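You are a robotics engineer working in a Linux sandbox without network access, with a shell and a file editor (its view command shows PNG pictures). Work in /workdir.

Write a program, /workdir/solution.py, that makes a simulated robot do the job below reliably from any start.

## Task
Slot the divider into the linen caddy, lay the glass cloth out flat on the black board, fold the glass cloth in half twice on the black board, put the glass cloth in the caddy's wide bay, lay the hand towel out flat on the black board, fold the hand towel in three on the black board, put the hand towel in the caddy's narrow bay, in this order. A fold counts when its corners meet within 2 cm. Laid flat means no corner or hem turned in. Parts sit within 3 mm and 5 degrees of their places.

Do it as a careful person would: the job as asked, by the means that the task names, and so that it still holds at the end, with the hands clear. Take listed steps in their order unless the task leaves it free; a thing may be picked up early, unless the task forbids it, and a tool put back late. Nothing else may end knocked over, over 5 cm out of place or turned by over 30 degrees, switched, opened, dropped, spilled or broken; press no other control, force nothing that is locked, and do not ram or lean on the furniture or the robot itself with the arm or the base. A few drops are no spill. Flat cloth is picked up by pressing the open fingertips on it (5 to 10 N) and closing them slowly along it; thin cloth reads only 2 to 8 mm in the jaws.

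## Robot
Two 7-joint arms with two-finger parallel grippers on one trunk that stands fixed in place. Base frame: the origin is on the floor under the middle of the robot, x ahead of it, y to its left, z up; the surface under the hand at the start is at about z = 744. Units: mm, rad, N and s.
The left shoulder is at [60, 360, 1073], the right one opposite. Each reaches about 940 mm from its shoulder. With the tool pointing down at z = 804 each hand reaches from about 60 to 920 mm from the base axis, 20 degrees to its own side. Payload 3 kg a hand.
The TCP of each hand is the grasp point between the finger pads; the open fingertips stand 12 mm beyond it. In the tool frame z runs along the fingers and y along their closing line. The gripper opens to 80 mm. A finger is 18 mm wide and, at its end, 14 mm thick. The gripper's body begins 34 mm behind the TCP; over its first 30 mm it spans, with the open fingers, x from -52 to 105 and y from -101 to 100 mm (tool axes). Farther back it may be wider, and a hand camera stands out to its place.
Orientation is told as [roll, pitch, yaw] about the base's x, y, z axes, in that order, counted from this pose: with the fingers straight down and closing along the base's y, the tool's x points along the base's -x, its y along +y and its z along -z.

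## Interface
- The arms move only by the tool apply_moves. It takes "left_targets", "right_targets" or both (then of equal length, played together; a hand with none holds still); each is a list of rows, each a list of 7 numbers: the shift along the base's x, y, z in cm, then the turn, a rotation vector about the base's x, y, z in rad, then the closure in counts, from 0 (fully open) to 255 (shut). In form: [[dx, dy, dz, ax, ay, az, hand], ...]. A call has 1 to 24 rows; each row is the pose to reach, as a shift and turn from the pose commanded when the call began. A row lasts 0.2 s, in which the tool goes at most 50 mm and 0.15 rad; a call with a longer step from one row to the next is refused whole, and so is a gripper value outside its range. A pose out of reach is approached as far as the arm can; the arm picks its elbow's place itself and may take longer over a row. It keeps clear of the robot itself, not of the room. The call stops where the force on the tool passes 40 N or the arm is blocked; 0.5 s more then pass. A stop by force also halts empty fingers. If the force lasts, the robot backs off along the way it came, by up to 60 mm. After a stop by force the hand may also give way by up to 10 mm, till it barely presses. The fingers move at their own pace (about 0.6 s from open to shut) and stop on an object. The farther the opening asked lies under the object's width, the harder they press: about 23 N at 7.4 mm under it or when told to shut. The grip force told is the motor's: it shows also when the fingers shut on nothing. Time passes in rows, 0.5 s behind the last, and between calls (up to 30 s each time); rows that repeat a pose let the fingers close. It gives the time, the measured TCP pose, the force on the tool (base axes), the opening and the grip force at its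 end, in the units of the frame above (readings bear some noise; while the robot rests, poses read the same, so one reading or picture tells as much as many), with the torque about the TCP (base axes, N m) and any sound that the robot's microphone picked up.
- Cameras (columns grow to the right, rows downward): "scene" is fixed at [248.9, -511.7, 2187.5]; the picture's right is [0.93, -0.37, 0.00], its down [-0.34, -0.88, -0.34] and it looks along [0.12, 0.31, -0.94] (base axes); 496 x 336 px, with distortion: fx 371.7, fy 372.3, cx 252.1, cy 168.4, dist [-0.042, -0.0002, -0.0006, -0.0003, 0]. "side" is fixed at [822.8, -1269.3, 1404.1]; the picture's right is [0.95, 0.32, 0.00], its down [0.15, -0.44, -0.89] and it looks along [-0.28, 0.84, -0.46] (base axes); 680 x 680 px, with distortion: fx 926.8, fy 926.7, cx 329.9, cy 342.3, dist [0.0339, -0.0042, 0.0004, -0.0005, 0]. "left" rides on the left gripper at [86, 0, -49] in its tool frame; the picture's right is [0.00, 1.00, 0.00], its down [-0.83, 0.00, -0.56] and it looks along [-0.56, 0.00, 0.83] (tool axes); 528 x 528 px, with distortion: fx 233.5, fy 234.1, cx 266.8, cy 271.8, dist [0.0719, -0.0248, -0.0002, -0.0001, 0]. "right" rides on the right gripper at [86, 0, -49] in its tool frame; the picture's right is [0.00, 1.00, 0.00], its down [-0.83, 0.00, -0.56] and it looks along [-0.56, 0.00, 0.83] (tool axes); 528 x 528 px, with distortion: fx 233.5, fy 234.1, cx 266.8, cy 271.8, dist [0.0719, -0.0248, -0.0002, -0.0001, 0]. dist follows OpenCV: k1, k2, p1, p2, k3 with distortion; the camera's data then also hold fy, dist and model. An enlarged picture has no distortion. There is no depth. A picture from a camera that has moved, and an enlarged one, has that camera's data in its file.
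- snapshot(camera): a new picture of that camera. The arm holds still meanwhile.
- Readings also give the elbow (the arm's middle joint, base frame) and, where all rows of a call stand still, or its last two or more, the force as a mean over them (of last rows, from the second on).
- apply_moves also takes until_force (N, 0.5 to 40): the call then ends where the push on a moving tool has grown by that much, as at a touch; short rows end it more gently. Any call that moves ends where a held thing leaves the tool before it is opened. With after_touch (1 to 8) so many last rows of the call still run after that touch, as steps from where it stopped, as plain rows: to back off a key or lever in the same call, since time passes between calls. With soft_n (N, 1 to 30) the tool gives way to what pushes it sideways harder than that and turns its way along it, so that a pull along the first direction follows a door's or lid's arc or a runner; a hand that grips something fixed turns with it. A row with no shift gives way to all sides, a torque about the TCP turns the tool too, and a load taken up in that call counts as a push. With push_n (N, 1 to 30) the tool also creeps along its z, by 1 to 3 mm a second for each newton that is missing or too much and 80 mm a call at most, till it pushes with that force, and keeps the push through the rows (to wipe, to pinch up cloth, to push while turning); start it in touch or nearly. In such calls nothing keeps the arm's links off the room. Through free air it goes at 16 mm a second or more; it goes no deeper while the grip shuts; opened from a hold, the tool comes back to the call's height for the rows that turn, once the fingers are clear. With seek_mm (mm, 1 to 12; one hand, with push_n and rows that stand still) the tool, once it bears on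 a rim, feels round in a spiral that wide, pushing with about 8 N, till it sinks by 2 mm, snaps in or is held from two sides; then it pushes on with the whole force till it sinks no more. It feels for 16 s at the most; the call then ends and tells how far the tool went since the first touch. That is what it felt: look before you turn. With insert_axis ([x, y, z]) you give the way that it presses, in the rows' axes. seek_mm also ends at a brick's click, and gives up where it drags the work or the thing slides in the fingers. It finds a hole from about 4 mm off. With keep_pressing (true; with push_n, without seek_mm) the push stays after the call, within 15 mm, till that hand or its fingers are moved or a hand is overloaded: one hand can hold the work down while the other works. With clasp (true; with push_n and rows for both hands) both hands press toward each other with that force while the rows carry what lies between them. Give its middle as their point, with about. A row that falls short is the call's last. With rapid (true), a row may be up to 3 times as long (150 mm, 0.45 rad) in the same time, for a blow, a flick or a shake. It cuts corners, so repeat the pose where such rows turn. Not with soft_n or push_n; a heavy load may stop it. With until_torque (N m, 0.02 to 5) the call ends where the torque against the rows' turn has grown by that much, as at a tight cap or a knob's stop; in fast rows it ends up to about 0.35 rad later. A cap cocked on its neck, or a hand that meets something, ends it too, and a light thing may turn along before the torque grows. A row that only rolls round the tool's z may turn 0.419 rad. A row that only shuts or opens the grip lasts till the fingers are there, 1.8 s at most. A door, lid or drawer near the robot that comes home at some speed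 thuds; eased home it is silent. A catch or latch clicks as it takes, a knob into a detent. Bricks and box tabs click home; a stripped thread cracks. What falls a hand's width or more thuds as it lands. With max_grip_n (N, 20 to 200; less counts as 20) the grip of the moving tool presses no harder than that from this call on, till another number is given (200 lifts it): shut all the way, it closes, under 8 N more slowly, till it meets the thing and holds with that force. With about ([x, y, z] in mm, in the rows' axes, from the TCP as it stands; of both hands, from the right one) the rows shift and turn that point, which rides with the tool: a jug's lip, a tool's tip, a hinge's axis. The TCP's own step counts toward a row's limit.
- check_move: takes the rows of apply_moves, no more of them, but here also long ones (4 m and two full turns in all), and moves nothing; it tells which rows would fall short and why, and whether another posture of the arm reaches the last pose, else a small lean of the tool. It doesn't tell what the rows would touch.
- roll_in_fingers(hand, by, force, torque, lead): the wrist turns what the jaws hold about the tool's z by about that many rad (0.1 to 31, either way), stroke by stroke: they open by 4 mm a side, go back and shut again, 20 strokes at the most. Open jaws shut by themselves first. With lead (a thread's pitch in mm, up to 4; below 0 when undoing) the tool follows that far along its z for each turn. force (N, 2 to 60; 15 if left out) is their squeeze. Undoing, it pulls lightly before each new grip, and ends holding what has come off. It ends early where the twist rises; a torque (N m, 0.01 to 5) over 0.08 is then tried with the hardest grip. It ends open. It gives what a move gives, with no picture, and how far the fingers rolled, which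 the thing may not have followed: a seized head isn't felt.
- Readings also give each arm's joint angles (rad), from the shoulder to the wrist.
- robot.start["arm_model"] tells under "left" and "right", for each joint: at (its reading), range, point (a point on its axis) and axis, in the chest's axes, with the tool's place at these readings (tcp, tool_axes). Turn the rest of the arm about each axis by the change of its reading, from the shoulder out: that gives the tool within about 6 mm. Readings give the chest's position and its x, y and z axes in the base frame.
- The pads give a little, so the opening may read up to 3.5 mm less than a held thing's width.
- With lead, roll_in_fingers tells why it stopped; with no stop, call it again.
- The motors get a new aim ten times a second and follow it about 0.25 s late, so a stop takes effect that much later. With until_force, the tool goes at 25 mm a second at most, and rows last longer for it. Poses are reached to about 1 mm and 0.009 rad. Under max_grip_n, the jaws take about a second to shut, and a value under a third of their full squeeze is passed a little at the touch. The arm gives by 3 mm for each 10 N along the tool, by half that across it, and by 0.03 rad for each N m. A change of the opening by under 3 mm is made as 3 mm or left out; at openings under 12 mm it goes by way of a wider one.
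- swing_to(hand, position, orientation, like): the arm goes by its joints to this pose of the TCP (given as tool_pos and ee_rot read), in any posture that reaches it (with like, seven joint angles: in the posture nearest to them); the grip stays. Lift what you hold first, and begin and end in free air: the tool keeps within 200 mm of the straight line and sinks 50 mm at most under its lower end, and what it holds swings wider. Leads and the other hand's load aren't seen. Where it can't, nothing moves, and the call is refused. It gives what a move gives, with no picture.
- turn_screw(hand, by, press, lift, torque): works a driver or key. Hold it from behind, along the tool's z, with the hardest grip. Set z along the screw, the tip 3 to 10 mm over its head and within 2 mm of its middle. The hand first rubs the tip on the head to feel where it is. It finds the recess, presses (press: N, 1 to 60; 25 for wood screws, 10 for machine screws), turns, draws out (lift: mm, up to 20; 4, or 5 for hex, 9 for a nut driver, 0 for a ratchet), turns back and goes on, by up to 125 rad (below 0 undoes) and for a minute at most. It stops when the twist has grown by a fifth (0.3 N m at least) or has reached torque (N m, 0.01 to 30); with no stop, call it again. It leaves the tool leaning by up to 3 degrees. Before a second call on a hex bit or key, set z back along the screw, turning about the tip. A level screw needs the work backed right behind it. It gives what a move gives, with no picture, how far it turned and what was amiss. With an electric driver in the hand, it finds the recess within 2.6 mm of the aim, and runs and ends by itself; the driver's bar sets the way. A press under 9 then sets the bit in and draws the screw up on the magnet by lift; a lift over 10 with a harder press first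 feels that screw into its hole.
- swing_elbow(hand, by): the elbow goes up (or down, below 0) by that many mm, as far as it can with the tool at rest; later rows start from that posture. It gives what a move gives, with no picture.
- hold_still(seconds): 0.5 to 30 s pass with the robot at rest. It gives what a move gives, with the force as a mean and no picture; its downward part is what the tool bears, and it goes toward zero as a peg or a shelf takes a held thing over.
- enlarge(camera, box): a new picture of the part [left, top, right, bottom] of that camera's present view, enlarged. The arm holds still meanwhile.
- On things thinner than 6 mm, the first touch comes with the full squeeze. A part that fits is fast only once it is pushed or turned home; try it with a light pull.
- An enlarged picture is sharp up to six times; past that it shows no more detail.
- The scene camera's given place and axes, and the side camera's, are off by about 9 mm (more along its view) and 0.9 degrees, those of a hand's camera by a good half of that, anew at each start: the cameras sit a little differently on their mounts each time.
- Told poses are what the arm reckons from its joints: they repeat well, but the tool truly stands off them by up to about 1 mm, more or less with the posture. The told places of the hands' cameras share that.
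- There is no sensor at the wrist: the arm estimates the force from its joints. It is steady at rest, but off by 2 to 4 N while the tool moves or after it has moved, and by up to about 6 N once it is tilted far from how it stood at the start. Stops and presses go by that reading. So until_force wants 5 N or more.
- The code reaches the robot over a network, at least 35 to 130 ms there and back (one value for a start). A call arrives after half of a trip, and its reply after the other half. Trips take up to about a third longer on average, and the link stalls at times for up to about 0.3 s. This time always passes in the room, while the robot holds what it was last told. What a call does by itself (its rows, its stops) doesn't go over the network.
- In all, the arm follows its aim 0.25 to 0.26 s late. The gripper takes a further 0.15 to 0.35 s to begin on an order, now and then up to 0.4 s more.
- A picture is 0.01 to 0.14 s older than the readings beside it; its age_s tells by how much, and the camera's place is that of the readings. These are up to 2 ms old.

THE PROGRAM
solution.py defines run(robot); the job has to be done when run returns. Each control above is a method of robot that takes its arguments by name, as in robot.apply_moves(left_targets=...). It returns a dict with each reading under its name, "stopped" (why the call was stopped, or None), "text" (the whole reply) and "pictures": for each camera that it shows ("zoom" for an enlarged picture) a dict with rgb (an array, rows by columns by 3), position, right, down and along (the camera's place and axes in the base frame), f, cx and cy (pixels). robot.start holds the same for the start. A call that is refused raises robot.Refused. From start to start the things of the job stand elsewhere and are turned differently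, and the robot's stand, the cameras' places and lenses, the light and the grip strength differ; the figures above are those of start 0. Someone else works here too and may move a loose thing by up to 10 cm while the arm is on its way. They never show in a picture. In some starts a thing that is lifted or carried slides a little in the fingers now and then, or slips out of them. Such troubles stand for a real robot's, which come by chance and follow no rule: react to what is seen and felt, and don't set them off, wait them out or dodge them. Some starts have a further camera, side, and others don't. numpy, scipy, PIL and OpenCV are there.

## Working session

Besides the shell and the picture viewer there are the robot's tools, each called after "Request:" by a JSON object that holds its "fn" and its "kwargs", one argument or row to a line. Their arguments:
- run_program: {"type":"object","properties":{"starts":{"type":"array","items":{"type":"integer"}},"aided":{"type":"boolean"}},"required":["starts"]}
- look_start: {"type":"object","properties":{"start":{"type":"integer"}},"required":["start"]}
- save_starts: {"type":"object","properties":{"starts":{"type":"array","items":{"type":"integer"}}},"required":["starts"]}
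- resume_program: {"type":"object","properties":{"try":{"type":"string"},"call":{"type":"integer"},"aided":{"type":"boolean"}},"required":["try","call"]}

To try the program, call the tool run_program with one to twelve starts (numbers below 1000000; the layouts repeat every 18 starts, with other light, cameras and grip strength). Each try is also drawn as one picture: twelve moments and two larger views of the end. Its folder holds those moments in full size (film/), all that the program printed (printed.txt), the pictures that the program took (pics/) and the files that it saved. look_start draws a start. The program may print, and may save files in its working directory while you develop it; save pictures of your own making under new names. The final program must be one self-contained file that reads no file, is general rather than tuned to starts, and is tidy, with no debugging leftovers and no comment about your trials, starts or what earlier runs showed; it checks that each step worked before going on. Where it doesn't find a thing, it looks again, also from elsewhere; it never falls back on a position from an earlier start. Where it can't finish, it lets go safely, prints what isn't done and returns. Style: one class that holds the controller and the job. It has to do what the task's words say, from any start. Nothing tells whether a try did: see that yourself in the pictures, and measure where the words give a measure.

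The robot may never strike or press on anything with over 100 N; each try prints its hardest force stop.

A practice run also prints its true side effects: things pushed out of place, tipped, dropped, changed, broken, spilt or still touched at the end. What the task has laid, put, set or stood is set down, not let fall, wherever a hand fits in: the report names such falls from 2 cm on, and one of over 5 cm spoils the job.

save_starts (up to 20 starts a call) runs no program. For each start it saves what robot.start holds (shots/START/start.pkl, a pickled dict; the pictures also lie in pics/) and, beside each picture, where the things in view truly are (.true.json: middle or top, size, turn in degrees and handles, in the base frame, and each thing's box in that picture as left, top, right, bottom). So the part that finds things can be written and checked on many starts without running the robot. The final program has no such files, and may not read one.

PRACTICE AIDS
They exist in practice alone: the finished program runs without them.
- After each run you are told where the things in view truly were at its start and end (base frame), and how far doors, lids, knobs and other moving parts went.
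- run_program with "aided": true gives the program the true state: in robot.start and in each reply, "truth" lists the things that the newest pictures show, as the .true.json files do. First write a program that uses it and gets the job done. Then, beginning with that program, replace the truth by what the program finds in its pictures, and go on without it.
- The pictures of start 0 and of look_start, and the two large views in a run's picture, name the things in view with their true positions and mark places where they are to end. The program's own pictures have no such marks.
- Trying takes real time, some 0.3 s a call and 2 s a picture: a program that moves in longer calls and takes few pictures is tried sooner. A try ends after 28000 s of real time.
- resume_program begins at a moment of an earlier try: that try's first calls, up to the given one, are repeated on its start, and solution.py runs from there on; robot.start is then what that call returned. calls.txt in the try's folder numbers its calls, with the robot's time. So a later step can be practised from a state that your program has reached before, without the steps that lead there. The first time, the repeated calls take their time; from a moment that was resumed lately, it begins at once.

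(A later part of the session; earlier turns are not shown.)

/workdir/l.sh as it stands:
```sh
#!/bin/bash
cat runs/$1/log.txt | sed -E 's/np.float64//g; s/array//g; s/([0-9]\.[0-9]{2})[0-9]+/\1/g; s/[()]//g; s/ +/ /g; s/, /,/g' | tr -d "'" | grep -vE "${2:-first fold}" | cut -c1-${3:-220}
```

View /workdir/view/a.png

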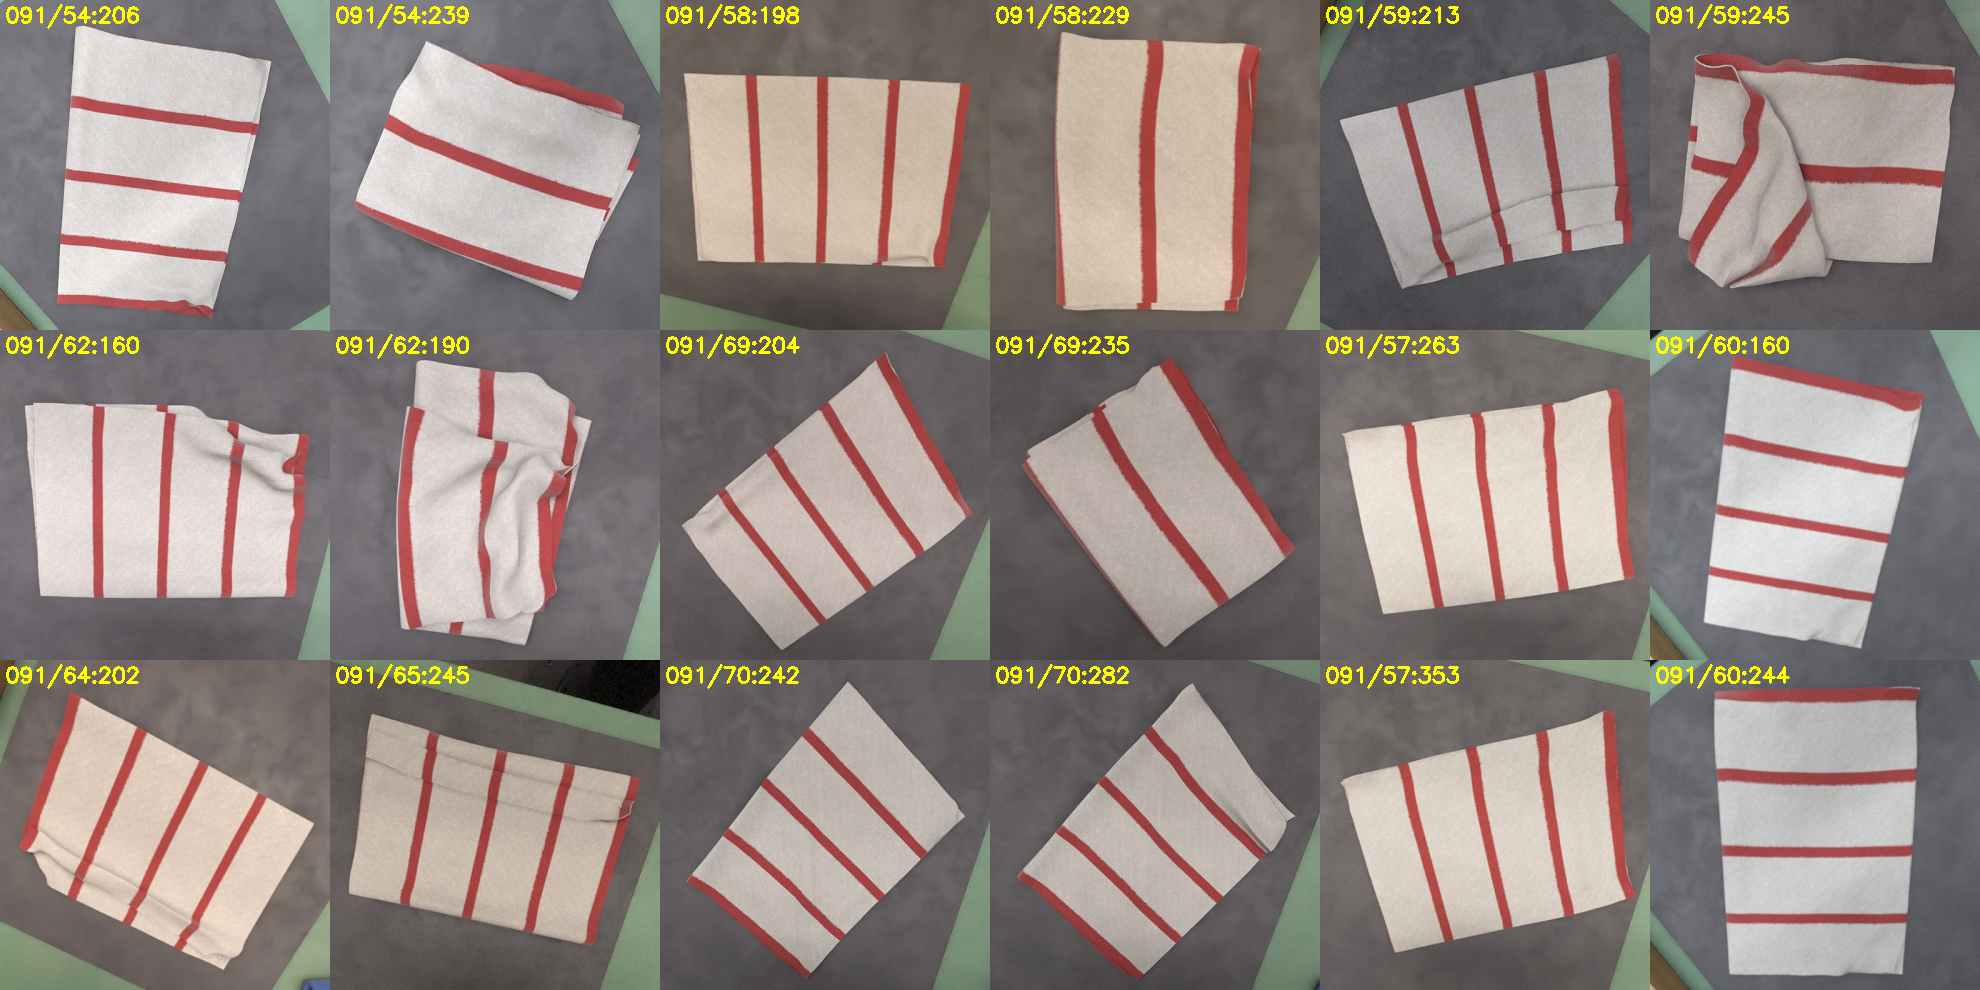

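```bash
cd /workdir && for r in 54 57 58 59 60 69 70; do echo == $r; ./l.sh "091_start$r" 'flat|option|look|caddy|untw|pair|laid|carry|peeled|calib' 200 | awk '/first fold/{f=1} /stowed|TROUBLE/{f=0} f' | grep -v 'second fold\|slid\|lifted\|measured' | sed 's/DBG //;s/|[0-9]*\]/]/;s/hand: //;s/shade: //;s/,f: [0-9.]*//' | head -24; done
```

```text
== 54
[173 311] first fold -5.55e-17
[179 320] felt {left: 0.5,1.6,right: -0.1,1.5}
[180 322] pinched [left,True,2.90,2.2,29.9,8.5,right,True,1.40,2.3,29.9,7.7]
[183 328] taut {} [[752,-135,1176],[758,167,1179],[794,162,746],[752,-139,769]] 0.1
[186 333] fold top {seen: [[19.0,-8.0],[4.0,-4.0]]} [[517,-128,920],[522,169,922],[740,164,747],[714,-139,756]] 0.56
[189 336] fold top {seen: [[-3.0,-8.0],[-6.5,-1.0]]} [[690,-137,775],[711,159,777],[740,163,751],[716,-141,757]] 0.5
[190 339] fold down {way: [ 1.,-0.],w: [1.8,2.2]} [[693,-141,759],[717,155,763],[741,163,749],[716,-142,758]] 0.5
[213 380] felt {left: 1.4,2.1,right: 1.3,2.1}
[214 382] pinched [left,True,7.25,5.8,29.9,12.8,right,True,6.05,1.9,29.7,7.3]
[217 384] behind {left,[0.27,0.3,0.32,0.35],w: 2.5} [[692,14,757],[504,168,813],[515,179,791],[692,-4,754]] 0.45
[218 384] behind {right,[-0.28,-0.18,-0.14,-0.07],w: 1.9} [[692,14,757],[504,169,813],[515,180,791],[692,-4,754]] 0.45
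[219 389] taut {} [[509,214,774],[482,191,1075],[493,202,1052],[489,202,748]] 0.09
[222 393] fold top {seen: [[23.5,-10.0],[-29.0,27.5]]} [[546,183,745],[608,59,895],[619,70,872],[495,189,745]] 0.29
[225 396] fold top {seen: [[12.0,-16.0],[23.0,28.0]]} [[537,195,745],[509,168,791],[520,179,768],[486,198,745]] 0.26
[228 400] fold top {seen: [[-22.0,13.5],[7.0,24.0]]} [[532,201,745],[506,183,790],[517,194,767],[482,202,745]] 0.26
[229 401] fold down {way: [-0.7,0.7],w: [2.5,1.9]} [[542,207,745],[529,188,777],[540,199,755],[500,208,747]] 0.24
[245 430] felt {right: 0.8,3.2}
[246 434] pinched [right,True,3.80,7.0,17.1,7.6]
== 57
[229 441] first fold 0.16
[235 450] felt {left: 0.3,1.5,right: 0.0,1.6}
[236 452] pinched [left,True,1.60,1.8,41.9,7.4,right,True,1.60,1.8,41.5,6.1]
[239 458] taut {} [[369,-96,1181],[382,-401,1188],[359,-401,760],[328,-95,769]] 0.09
[242 462] fold top {seen: [[6.0,5.0],[11.0,1.0]]} [[606,-87,924],[620,-387,929],[407,-397,745],[402,-88,745]] 0.57
[245 466] fold top {seen: [[-6.0,4.0],[-1.0,-0.0]]} [[429,-91,775],[438,-393,782],[407,-397,745],[403,-87,745]] 0.5
[246 467] fold down {way: [-1.,-0.],w: [1.8,1.8]} [[425,-91,760],[428,-390,768],[408,-398,745],[400,-86,745]] 0.49
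[269 507] felt {left: 0.8,2.2,right: 0.7,2.2}
[270 509] pinched [left,True,3.34,2.1,41.9,6.8,right,True,6.65,1.6,42.0,7.1]
[273 511] behind {left,[-0.08,-0.0,0.03,0.07],w: 2.1} [[413,-200,790],[495,-439,759],[491,-443,745],[421,-140,745]] 0.47
[274 511] behind {right,[-0.02,0.55,0.6,0.68],w: 1.6} [[413,-200,790],[495,-439,759],[491,-443,745],[421,-140,745]] 0.47
[288 529] felt {left: 0.7,1.9,right: 0.8,2.3}
[289 530] pinched [left,True,2.83,2.5,42.2,7.5,right,True,3.15,1.8,41.8,6.9]
[292 532] behind {left,[0.01,0.06,0.09,0.12],w: 2.3} [[412,-184,803],[500,-419,759],[496,-423,745],[423,-124,745]] 0.46
[293 532] behind {right,[-0.78,0.47,0.57,0.65],w: 1.8} [[412,-184,803],[500,-419,759],[496,-423,745],[423,-124,745]] 0.46
[315 572] felt {left: 0.8,1.8,right: 0.7,2.2}
[316 574] pinched [left,True,2.64,2.8,41.9,7.7,right,True,2.54,1.6,42.2,9.1]
[319 575] behind {left,[0.03,0.1,0.12,0.18],w: 2.5} [[414,-196,804],[516,-427,760],[511,-431,745],[424,-135,745]] 0.46
[320 575] behind {right,[-0.7,0.69,0.74,0.81],w: 1.6} [[414,-196,804],[516,-427,760],[511,-431,745],[424,-135,745]] 0.46
[340 614] felt {left: 0.9,1.8,right: 0.9,1.9}
[341 616] pinched [left,True,2.84,2.5,42.0,7.2,right,True,2.84,1.8,42.1,8.1]
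[344 618] behind {left,[0.04,0.11,0.13,0.18],w: 2.5} [[423,-203,791],[520,-430,760],[516,-434,745],[420,-139,745]] 0.46
[345 618] behind {right,[0.48,0.7,0.77,0.83],w: 1.8} [[423,-202,791],[520,-430,760],[516,-434,745],[420,-139,745]] 0.46
== 58
[169 308] first fold -2.77e-17
[175 317] felt {left: 0.5,1.5,right: 0.3,1.5}
[176 318] pinched [left,True,2.00,2.3,23.8,6.9,right,True,1.60,2.0,23.2,7.3]
[179 324] taut {} [[694,-55,1181],[732,-358,1184],[752,-339,751],[688,-34,775]] 0.08
[182 328] fold top {seen: [[14.0,20.0],[35.0,21.0]]} [[461,-84,923],[496,-384,925],[723,-340,752],[657,-35,759]] 0.59
[185 332] fold top {seen: [[-14.5,-2.0],[-6.0,-0.5]]} [[642,-44,777],[698,-340,778],[722,-342,752],[658,-35,759]] 0.5
[188 336] fold top {seen: [[4.0,-1.0],[0.0,1.0]]} [[628,-47,776],[692,-340,779],[722,-341,752],[658,-35,759]] 0.51
[189 338] fold down {way: [1. ,0.1],w: [2.3,2.0]} [[642,-46,762],[702,-340,765],[722,-343,750],[663,-35,755]] 0.51
[205 369] felt {left: 1.9,2.4,right: 1.9,1.8}
[206 371] pinched [left,True,5.94,5.1,23.3,10.1,right,True,4.16,2.9,23.3,7.3]
[209 373] behind {left,[0.19,0.26,0.3,0.36],w: 2.2} [[654,-77,804],[706,-323,759],[712,-331,751],[660,-76,795]] 0.44
[210 373] behind {right,[-0.75,-0.7,-0.69,-0.65],w: 2.1} [[654,-77,804],[706,-323,759],[712,-331,751],[660,-76,795]] 0.44
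[211 377] taut {} [[648,-47,1066],[635,-87,760],[638,-46,745],[654,-45,1057]] 0.07
[214 380] fold top {seen: [[nan,nan],[0.0,-7.0]]} [[682,-220,888],[645,-105,745],[650,-68,749],[690,-221,880]] 0.29
[217 384] fold top {seen: [[11.0,0.0],[-3.0,-0.0]]} [[651,-105,782],[646,-106,745],[650,-69,750],[657,-104,773]] 0.26
[218 385] fold down {way: [-0.2,1. ],w: [2.2,2.1]} [[648,-85,770],[646,-99,744],[650,-61,745],[654,-84,762]] 0.26
[234 406] felt {right: 0.5,3.0}
[235 412] pinched [right,True,3.40,7.8,13.0,7.8]
== 59
[180 309] first fold 0.0
[186 317] felt {left: 0.1,1.5,right: -0.2,1.4}
[187 319] pinched [left,True,6.10,0.7,33.5,11.4,right,True,1.80,7.8,33.6,7.8]
[190 325] taut {} [[797,119,747],[809,-187,762],[799,-180,1169],[781,133,1174]] 0.09
[193 330] fold top {seen: [[26.0,-16.0],[12.0,-14.0]]} [[776,115,745],[774,-193,745],[563,-191,910],[547,118,915]] 0.59
[196 334] fold top {seen: [[-2.0,-2.0],[-3.0,2.0]]} [[775,115,745],[774,-193,745],[745,-196,765],[742,114,770]] 0.5
[197 335] fold down {way: [1. ,0.1],w: [0.7,1.9]} [[778,115,745],[777,-193,745],[753,-195,750],[751,114,757]] 0.5
[220 376] felt {left: 0.7,1.6,right: 0.7,2.1}
[221 378] pinched [left,True,2.74,2.6,33.9,8.9,right,True,3.05,2.2,34.5,6.7]
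[224 380] behind {left,[0.13,0.18,0.19,0.23],w: 2.6} [[527,131,792],[712,-42,745],[704,-42,757],[516,113,804]] 0.43
[225 380] behind {right,[-0.67,-0.59,-0.55,-0.48],w: 2.2} [[527,131,792],[712,-42,745],[704,-42,757],[516,113,804]] 0.43
[226 383] taut {} [[504,152,1052],[503,195,770],[509,75,745],[362,26,914]] 0.14
[229 386] fold top {seen: [[19.0,6.0],[8.0,21.0]]} [[633,26,872],[522,153,745],[543,68,745],[534,-144,750]] 0.3
[232 389] fold top {seen: [[9.0,1.0],[-4.0,9.5]]} [[540,134,767],[523,163,745],[542,68,745],[490,-100,749]] 0.27
[233 391] fold down {way: [-0.7,0.7],w: [2.6,2.2]} [[530,151,754],[507,175,745],[540,75,745],[497,-87,749]] 0.26
[250 413] felt {right: -0.5,3.7}
[251 419] pinched [right,True,2.60,5.9,5.8,8.1]
== 60
[127 227] first fold 0.06
[133 234] felt {left: -0.1,1.6,right: 0.1,1.5}
[134 236] pinched [left,True,1.30,2.0,35.1,7.1,right,True,2.00,2.0,35.2,7.3]
[137 242] taut {} [[747,148,1181],[742,-148,1184],[801,-155,751],[802,155,752]] 0.13
[140 246] fold top {seen: [[37.0,6.5],[33.0,-6.0]]} [[509,150,922],[504,-143,925],[741,-159,747],[747,157,745]] 0.61
[143 250] fold top {seen: [[-3.0,5.0],[-1.0,-4.0]]} [[716,147,776],[708,-146,778],[741,-159,748],[747,157,745]] 0.5
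[144 251] fold down {way: [ 1.,-0.],w: [1.8,1.8]} [[724,148,761],[717,-144,764],[738,-160,746],[747,157,745]] 0.5
[166 286] felt {left: 0.6,2.4,right: 0.8,2.1}
[167 288] pinched [left,True,2.94,9.0,35.0,7.2,right,True,3.05,2.5,34.8,7.8]
[170 290] behind {left,[1.18,1.2,1.22,1.26],w: 7.2} [[570,178,804],[747,-12,755],[760,-6,747],[525,203,755]] 0.47
[184 308] felt {left: 1.0,2.0,right: 0.8,1.8}
[185 310] pinched [left,True,5.34,2.5,34.6,7.5,right,True,2.64,3.0,35.0,7.2]
[188 312] behind {left,[0.36,0.4,0.42,0.45],w: 2.5} [[564,192,799],[733,-4,755],[745,2,747],[559,187,797]] 0.43
[210 344] felt {left: 0.9,2.2,right: 0.8,2.1}
[211 346] pinched [left,True,2.94,2.5,35.2,6.8,right,True,2.74,3.0,35.3,10.0]
[214 348] behind {left,[0.38,0.4,0.42,0.44],w: 2.5} [[577,182,803],[742,-7,755],[754,-1,747],[574,179,800]] 0.42
[226 364] felt {left: 0.8,2.4,right: 1.0,2.1}
[227 366] pinched [left,True,3.04,2.5,35.1,7.8,right,True,2.95,3.2,35.2,7.4]
[230 369] behind {left,[0.43,0.46,0.48,0.51],w: 2.5} [[561,186,803],[726,-5,755],[739,1,747],[561,188,791]] 0.42
[250 404] felt {left: 0.8,2.2,right: 0.9,1.8}
[251 406] pinched [left,True,2.84,2.8,34.8,7.0,right,True,2.24,7.8,34.9,7.8]
[254 407] behind {left,[0.46,0.49,0.5,0.52],w: 2.8} [[538,159,815],[746,18,755],[757,27,747],[540,163,798]] 0.43
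== 69
[149 263] first fold 0.00
[155 272] felt {left: 0.2,1.3,right: 0.4,1.6}
[156 274] pinched [left,True,1.80,2.6,24.1,7.3,right,True,1.80,1.9,23.9,7.5]
[159 280] taut {} [[420,-47,1184],[424,-344,1186],[413,-354,761],[401,-47,765]] 0.08
[162 284] fold top {seen: [[10.0,3.0],[2.0,-7.5]]} [[657,-47,928],[661,-341,929],[454,-358,745],[448,-46,745]] 0.57
[165 288] fold top {seen: [[-4.0,2.0],[0.0,-4.0]]} [[475,-51,780],[489,-346,782],[454,-358,745],[448,-46,745]] 0.5
[166 290] fold down {way: [-1.,-0.],w: [2.6,1.9]} [[470,-53,767],[478,-346,768],[462,-362,745],[444,-44,745]] 0.5
[192 335] felt {left: 0.7,1.8,right: 0.9,2.4}
[193 337] pinched [left,True,3.03,12.8,24.5,7.5,right,True,3.24,2.6,23.7,5.9]
[196 339] behind {left,[0.32,0.39,0.41,0.43],w: 11.8} [[433,-225,805],[641,-378,757],[645,-380,745],[440,-216,789]] 0.44
[211 358] felt {left: 0.8,1.8,right: 1.0,2.5}
[212 360] pinched [left,True,2.74,2.6,24.0,6.5,right,True,3.54,2.6,23.9,6.9]
[215 362] behind {left,[0.27,0.34,0.35,0.4],w: 2.6} [[426,-223,806],[623,-372,757],[627,-375,745],[433,-211,791]] 0.43
[216 362] behind {right,[-0.25,-0.19,-0.16,-0.1],w: 2.6} [[426,-223,806],[623,-372,757],[627,-375,745],[433,-212,790]] 0.43
[217 366] taut {} [[438,-232,1061],[442,-194,756],[418,-183,749],[445,-221,1045]] 0.08
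[220 369] fold top {seen: [[-14.0,26.0],[-4.0,28.0]]} [[574,-343,884],[549,-250,753],[485,-229,749],[581,-332,868]] 0.28
[223 372] fold top {seen: [[1.0,2.0],[0.0,-0.5]]} [[503,-249,783],[550,-250,750],[486,-230,753],[510,-238,767]] 0.25
[224 373] fold down {way: [-0.8,0.6],w: [2.6,2.6]} [[495,-242,768],[552,-247,748],[490,-219,753],[502,-231,752]] 0.25
[241 398] felt {right: 0.2,3.5}
[242 404] pinched [right,True,3.50,7.0,9.1,8.3]
[330 567] first fold 0.30
[337 577] felt {left: 0.2,3.2,right: 0.2,3.5}
[338 579] pinched [left,True,3.21,2.6,23.9,7.4,right,True,3.32,3.8,24.1,7.9]
[341 585] taut {} [[352,-74,746],[401,-309,761],[400,-289,1096],[370,-56,1104]] 0.11
== 70
[206 380] first fold 0.08
[212 389] felt {left: 0.1,1.5,right: 0.1,1.5}
[213 391] pinched [left,True,1.50,1.8,41.0,7.9,right,True,1.60,1.8,40.9,7.0]
[216 396] taut {} [[692,-392,1184],[646,-96,1172],[657,-77,752],[707,-382,753]] 0.1
[219 402] fold top {seen: [[29.0,5.5],[24.0,7.0]]} [[456,-426,925],[411,-134,913],[633,-81,756],[681,-388,745]] 0.6
[222 406] fold top {seen: [[-5.0,-3.0],[-1.0,1.0]]} [[648,-390,778],[608,-96,764],[633,-81,755],[681,-389,745]] 0.5
[223 408] fold down {way: [1. ,0.2],w: [1.8,1.8]} [[657,-389,762],[614,-97,748],[632,-80,749],[689,-385,745]] 0.49
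[249 456] felt {left: 0.8,2.4,right: 0.7,2.1}
[250 458] pinched [left,True,3.14,2.0,41.0,7.8,right,True,4.15,2.0,40.9,5.2]
[253 460] behind {left,[1.39,1.41,1.42,1.44],w: 1.8} [[696,-220,752],[468,-124,792],[418,-94,745],[699,-238,745]] 0.47
[269 483] felt {left: 0.9,2.4,right: 0.8,2.0}
[270 485] pinched [left,True,3.24,2.0,40.8,8.7,right,True,3.14,2.9,40.5,8.6]
[273 487] behind {left,[0.47,0.49,0.51,0.53],w: 2.0} [[685,-216,752],[466,-107,796],[459,-110,802],[688,-233,745]] 0.42
```

```bash
cd /workdir && tail -n +1 exp/e2[2-8].py exp/e30.py | cut -c1-260
```

```text
==> exp/e22.py <==
VAR=0
class Exp(Dev):
    sidepics=('up','touch','down');fine=False
    def main(s):
        global PINCH_PUSH
        s.restore();c=GLASS_CLOTH;s.cur=c.name
        op,PINCH_PUSH,inset,drag,off=[(70,7,25,50,0),(56,7,22,50,0),(70,7,25,50,8),(80,6,25,30,-8),(44,7,22,50,0)][VAR]
        o=s.find_cloth(c,s.board.middle,380.,2);P=Frame.around(o.points);P=Frame.through(o.corners(P.yaw+np.pi/2*np.argmax(P.size))[0]);s.dbg('look',size=P.size)
        Q=Frame(np.array([500.,-290]),P.yaw+.7,P.size);s.slide(P,Q,3.);P=Frame.through(s.measure(c,Q,2));s.log(P,Q)
        across=P.axes[1]*np.sign(np.cos(angle_of(P.axes[1])-1.25));way=P.axes[0]*np.sign(P.axes[0]@np.array([1,0.]))
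        nips={h:Nip(P.middle+off*way+SIDE[h]*(P.size[1]/2-inset)*across,way,op) for h in HANDS}
        cost,poses=min(s.pinch_stances(nips,4.),key=lambda o:o[0]);yaws={h:poses[h].yaw for h in HANDS};s.log('cost',cost)
        s.travel(s.over(nips,poses,70))
        if not s.pinch(nips,poses,4.,30*UP): return
        S=lambda a,z:s.stance({h:at_height(nips[h].at+(a-90)*way,BOARD_Z+z) for h in HANDS},yaws)
        drop=P.size[0]/2-op/2
        s.move([S(80,drop+15),S(0,drop+15)],25.);s.robot.snapshot(camera='right');s.dbg('up',w=[s.width(h) for h in HANDS])
        s.move([S(20,drop),S(20+drag,drop-35)],25.);s.robot.snapshot(camera='right');s.dbg('touch')
        s.move([S(drag+drop-20,50),S(drag+drop+15,22)],25.);s.robot.snapshot(camera='right');s.dbg('down',w=[s.width(h) for h in HANDS])
        s.lay_hem(HANDS,way)
        s.measure(c,Frame(P.middle+way*(drag+70),P.yaw,P.size),4)

==> exp/e23.py <==
VAR=2
class Exp(Dev):
    sidepics=('taut','laid');tries=1;rounds=1;leeway=800
    def one(s,c,fr,lay0,lay1,depth,off,op,push=7.,sgn=1,rot=0.,side=0.,lean=0.):
        global PINCH_PUSH
        PINCH_PUSH=push
        L=fr.size[0];way=sgn*fr.axes[0];at=fr.middle+way*(L/2-depth-off)+side*fr.axes[1]
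        h=s.hand_for(at);nips={h:Nip(at,way,op)}
        cost,poses=min(s.pinch_stances(nips,lay0*c.layer),key=lambda o:o[0]+.05*abs(o[1][h].yaw))
        s.travel(s.over(nips,poses,70));s.robot.snapshot(camera='scene');s.rel('before',h,way)
        s.pinch(nips,poses,6.,30*UP);s.rel('pinch',h,way)
        drop=depth-HEM_LIP;low=HEM_FOOT+.7*loft(c,lay1);drag=50;way=heading(angle_of(way)+rot)
        end=depth/2-HEM_LIP;touch=end-drop-drag-10
        st=lambda x,z,l=0.:s.stance({h:at_height(fr.middle+side*fr.axes[1]+x*way,BOARD_Z+z)},{h:poses[h].yaw+rot},lean=lean_toward(l*way))
        s.move([st(.55*touch,.6*drop,lean),st(touch-15,drop,lean),st(touch-15,drop+20,lean)],30.);s.dbg('taut');s.rel('hang',h,way)
        s.move([st(x,z) for x,z in((touch,drop),(touch+45+drag,drop-45),(end-40,low+28),(end,low))],30.)
        s.dbg('laid');s.lay_hem([h],way);s.rel('free',h,way)
        return Frame(fr.middle,angle_of(way),np.array([depth,fr.size[1]]))
    def rel(s,tag,h,way):
        P=s.own(s.cur)-fingertips(s.pose(h));s.log('REL',tag,' '.join('%.0f/%.0f/%.0f'%(p[:2]@way,p[:2]@normal_of(way),p[2]) for p in P),'w',s.width(h))
    def main(s):
        s.restore();c=GLASS_CLOTH
        o,cs=s.measure(c,Frame(np.array([535.,-305]),0.04,np.array([214.,313])),2)
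        fr=Frame.through(np.roll(cs,1,axis=0))
        op,off,push,side,lean=[(62,4,7,0,0),(62,4,7,16,0),(62,4,7,28,0),(62,4,7,16,.3),(56,4,7,12,0),(70,4,7,12,0)][VAR%10]
        p=s.one(c,fr,2,4,fr.size[0]/2,off,op,push,1-2*(VAR//10%2),0.,side,lean)
        s.measure(c,p,4)

==> exp/e24.py <==
VAR=2
class Exp(Dev):
    sidepics=('taut','laid');tries=1;rounds=1;leeway=800
    def rel(s,tag,P=None):
        P=P or {h:fingertips(s.pose(h)) for h in HANDS};ac=unit((P['left']-P['right'])[:2]);out=[]
        for p in s.own(s.cur):
            h='left' if (p-(P['left']+P['right'])/2)[:2]@ac>0 else 'right';d=p-P[h];a=-d[:2]@normal_of(ac)
            out.append('%s%+4.0f/%3.0f'%(h[0],np.hypot(a,d[2]) if tag=='hang' else a,SIDE[h]*d[:2]@ac))
        s.log('REL %6s'%tag,*out,'w',[(s.width(h),s.state[h+'_finger_force']) for h in HANDS])
    def lay_hem(s,*a): s.dbg('laid');s.rel('laid');super().lay_hem(*a);s.rel('free')
    def dbg(s,tag,**k):
        if tag=='taut':s.rel('hang')
        super().dbg(tag,**k)
    def seq(s,c,plan,order,op,rows):
        nips={h:n._replace(opening=op) for h,n in plan.nips.items()};P={h:at_height(n.at,744) for h,n in nips.items()}
        s.travel(s.over(nips,plan.poses,40));s.rel('before',P)
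        for h in order:
            hs=HANDS if h=='both' else [h];s.press({h:nips[h] for h in hs},{h:plan.poses[h] for h in hs},6.,rows);s.rel(h,P)
        s.move([s.shifted(HANDS,30*UP)]);s.rel('lift');s.hang_out(c,plan)
    def main(s):
        global CREASE_INSET
        s.restore();c=GLASS_CLOTH;s.robot.snapshot(camera='scene');own=s.own(c.name)
        op,off,CREASE_INSET,hemfirst,rows=[(60,7,25,0,[0,0]),(60,7,25,1,[0,0]),(70,7,25,2,[0,0]),(50,7,25,2,[0,0]),(70,7,25,0,[0,0,14,0,0])][VAR%10]
        s.more=off-.5*loft(c,4)
        o=s.find_cloth(c,np.array([500.,-290]),380.,2);fr=Frame.around(o.points);cs=o.corners(fr.yaw+np.pi/2*np.argmax(fr.size))[0]
        plan=s.plan_fold(c,cs,4);s.log('REL cost',plan.cost)
        order=sorted(HANDS,key=lambda h:np.linalg.norm(plan.nips[h].at-own.mean(0)[:2]),reverse=not hemfirst)
        s.seq(c,plan,['both'] if hemfirst==2 else order,op,rows)

==> exp/e25.py <==
VAR=2
class Exp(Dev):
    def main(s):
        global PINCH_PUSH
        s.restore();c=GLASS_CLOTH;h='right'
        dip,bite,gap,inset,PINCH_PUSH=[(.047,32,14,18,7),(.075,32,14,18,7),(.11,32,14,18,7),(.075,32,6,18,7),(.075,38,8,14,9),(.11,28,8,14,9),(.16,32,8,14,9)][VAR%100]
        for pair,oth in(((1,2),(0,3)),((0,3),(1,2))):
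            s.robot.snapshot(camera='scene');own=s.own(c.name)[:,:2]
            at=own[list(pair)].mean(0);way=unit(own[list(oth)].mean(0)-at);ac=normal_of(way);ac=ac*np.sign(ac[1])
            out=at+way*min((own[k]-at)@way for k in pair);inn=at+way*max((own[k]-at)@way for k in pair)
            b=bite+np.linalg.norm(inn-out)/2
            nips={h:Nip.at_edge(out+inset*ac,way,b,4.,gap)._replace(dip=dip)}
            poses=min(s.pinch_stances(nips,4.),key=lambda o:o[0]+heading(o[1][h].yaw)@ac)[1]
            s.travel(s.over(nips,poses,40));s.press(nips,poses,4.,[0.,0.]);w0=s.width(h);z0=fingertips(s.pose(h))[2]
            s.move([s.shifted([h],at_height(8*way,30))]);s.zoom(s.tcp(h)-[0,0,20],45);s.robot.snapshot(camera='scene');P=fingertips(s.pose(h))
            s.log('REL',dip,bite,gap,'w',w0,s.width(h),s.state[h+'_finger_force'],'z',round(z0,1),[np.round([(p-P)[:2]@way,(p-P)[:2]@ac,(p-P)[2]]).astype(int).tolist() for p in s.own(c.name)[list(pair)]])
            if pair[0]:
                s.move([{h:s.pose(h)._replace(at=poses[h].at+at_height(-8*way,6))}]);s.let_go([h])

==> exp/e26.py <==
VAR=1
class Exp(Dev):
    def main(s):
        global PINCH_PUSH
        s.restore();c=GLASS_CLOTH;h='right'
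        dip,bite,gap,PINCH_PUSH,rows=[(.03,32,10,8,[0,0]),(.03,32,10,8,[32,27,22,0,0]),(.03,26,10,8,[26,21,0,0]),(.0,32,10,8,[0,0])][VAR]
        for k,(pair,oth,inset) in enumerate((((0,3),(1,2),15),((1,2),(0,3),15),((0,3),(1,2),110),((1,2),(0,3),110),((0,3),(1,2),15),((1,2),(0,3),15))):
            s.robot.snapshot(camera='scene');own=s.own(c.name)[:,:2]
            at=own[list(pair)].mean(0);way=unit(own[list(oth)].mean(0)-at);ac=normal_of(way);ac*=np.sign(ac[1])
            out=at+way*min((own[k]-at)@way for k in pair);inn=at+way*max((own[k]-at)@way for k in pair)
            b=bite+np.linalg.norm(inn-out)/3
            nips={h:Nip.at_edge(out+inset*ac,way,b,4.,gap)._replace(dip=dip)}
            poses=min(s.pinch_stances(nips,4.),key=lambda o:o[0]+heading(o[1][h].yaw)@ac)[1]
            def rel(tag):
                s.robot.enlarge(camera=h,box=[264-110,375-70,264+110,375+110]);P=fingertips(s.pose(h))
                s.log('REL',tag,'w',s.width(h),s.state[h+'_finger_force'],'z',round(P[2],1),s.force(h)[2],[np.round([(p-P)[:2]@way,(p-P)[:2]@ac,p[2]-P[2]]).astype(int).tolist() for p in s.own(c.name)[list(pair)]])
            s.travel(s.over(nips,poses,40));s.press(nips,poses,4.,rows);z=round(fingertips(s.pose(h))[2],1)
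            s.move([s.shifted([h],at_height(8*way,14))]);rel((inset,z))
            if k<5:s.move([{h:s.pose(h)._replace(at=poses[h].at+at_height(6*way,3))}]);s.let_go([h])

==> exp/e27.py <==
VAR=0
class Exp(Dev):
    sidepics=();tries=1;rounds=1;leeway=800
    def dbg(s,tag,**k):
        if tag in('fold down','opened','stroked'): s.jaws(['left'],130)
        super().dbg(tag,**k)
    def main(s):
        s.restore();c=GLASS_CLOTH;s.robot.snapshot(camera='scene');own=s.own(c.name)[:,:2]
        e=unit(own[0]+own[3]-own[1]-own[2]);e=normal_of(e);e*=-np.sign(e[1]);fr=Frame(own.mean(0)-105*e,angle_of(e),np.array([213.,312]))
        p=s.fold_again(c,fr);s.measure(c,p.facing(p.yaw+np.pi/2),4)

==> exp/e28.py <==
VAR=2
class Exp(Dev):
    def main(s):
        s.restore();c=GLASS_CLOTH;start={h:s.pose(h) for h in HANDS};ac=unit((s.tcp('left')-s.tcp('right'))[:2]);way=normal_of(ac)
        P=fingertips(start['right'])
        def st(a,z,op=None,wide=0):
            q=s.stance({h:at_height(fingertips(p)[:2]+a*way+SIDE[h]*wide*ac,744+z) for h,p in start.items()},{h:p.yaw for h,p in start.items()})
            return {h:p._replace(opening=op) for h,p in q.items()}
        def rel(tag,pic=True):
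            if pic:s.jaws(HANDS,130)
            else:s.robot.snapshot(camera='scene')
            s.log('REL',tag,[np.round([(p-P)[:2]@way,(p-P)[:2]@ac,p[2]-744]).astype(int).tolist() for p in s.own(c.name)])
        # start: 14 short of the goal, z 42
        seqs=[[[(0,28,0,-3),(14,24,0,-3)],[(14,24,18,-3)]*2,[(26,22,18,-3)],[(32,20,64,-3)]*2,[(85,17,64,-3)]],
              [[(0,22,0,-3),(20,18,0,-3)],[(20,18,70,-3)]*2,[(90,16,70,-3)]],
              [[(0,30,0,-3),(18,22,0,-3)],[(18,22,70,-3)]*2,[(90,16,70,-3)]]][VAR]
        for k,q in enumerate(seqs):
            s.move([st(*x) for x in q],12.);rel(q[-1],k in(0,1,len(seqs)-2,len(seqs)-1))
        s.move([s.shifted(HANDS,70*UP)]);rel('end',len(seqs)<4)

==> exp/e30.py <==
VAR=0
CAP[0]=600
class Exp(Dev):
    def main(s):
        global PINCH_PUSH
        s.find_workplace();s.slot=23.;c=GLASS_CLOTH;near=None
        i=[0,1,3,4,5,6,8,10,11,14,15,16].index(s.k);n=0
        while 1:
            o=s.find_cloth(c,near);own=s.own(c.name);tips=o.tips();opts=[];bite=(26,33,39,45,52,62)[(i+n//2*2)%6];slow=(n+1)%2
            for t in tips:
                k=np.argmin(np.linalg.norm(own[:,:2]-t.at,axis=1))
                if t.square>.4 and np.linalg.norm(own[k,:2]-t.at)<6 and own[k,2] in(741,745):
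                    for al,ac in(t.edges,t.edges[::-1]):
                        nip=Nip.at_edge(t.at+12*al,ac,bite,2.,10.)
                        if np.prod(np.sign(s.board.outside(nip.fingers())))<0 or np.abs(s.board.outside(nip.fingers())).min()<9: continue
                        straight=o.edge(int(np.argmin(np.linalg.norm(o.points-t.at,axis=1))),1 if ac is t.edges[1] else -1,80)[2]
                        for h in HANDS: opts+=[(cost+straight/3,k,h,nip,p) for cost,p in s.pinch_stances({h:nip},2.)]
            if not opts:
                PINCH_PUSH=7.5;_,nips,poses=s.plan_single(c,o,[t._replace(misses=np.random.rand()*2) for t in tips]);near=o.middle
                if not s.travel(s.over(nips,poses,70)) and s.pinch(nips,poses,9.,100*UP): near=s.trail(c,*nips)
                continue
            _,k,h,nip,poses=min(opts,key=lambda x:x[0]);nips={h:nip};PINCH_PUSH=(7.5,18.)[i//6];n+=1
            s.travel(s.over(nips,poses,50));tr=[]
            def rel(): p=s.own(c.name)[k]-fingertips(s.pose(h))*[1,1,0]-[0,0,own[k,2]];tr.append('%.0f:%.0f/%.0f'%(s.width(h),p[:2]@nip.closing+s.width(h)/2,p[2]))
            s.press(nips,poses,4.,[] if slow else [0.,0.]);rel();fz=s.force(h)[2]
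            if slow:
                for g in list(np.arange(bite-2,11,-5))+[0.]:
                    s.grip([h],[g],push_n=PINCH_PUSH);rel()
            s.jaws([h],110);s.move([s.shifted([h],60*UP)]);rel()
            s.log('REL bite',bite,'push',PINCH_PUSH,fz,'slow' if slow else 'fast','w',s.width(h),*tr)
            if s.holds(h): near=s.trail(c,h)
            else: s.let_go([h]);near=o.middle
```

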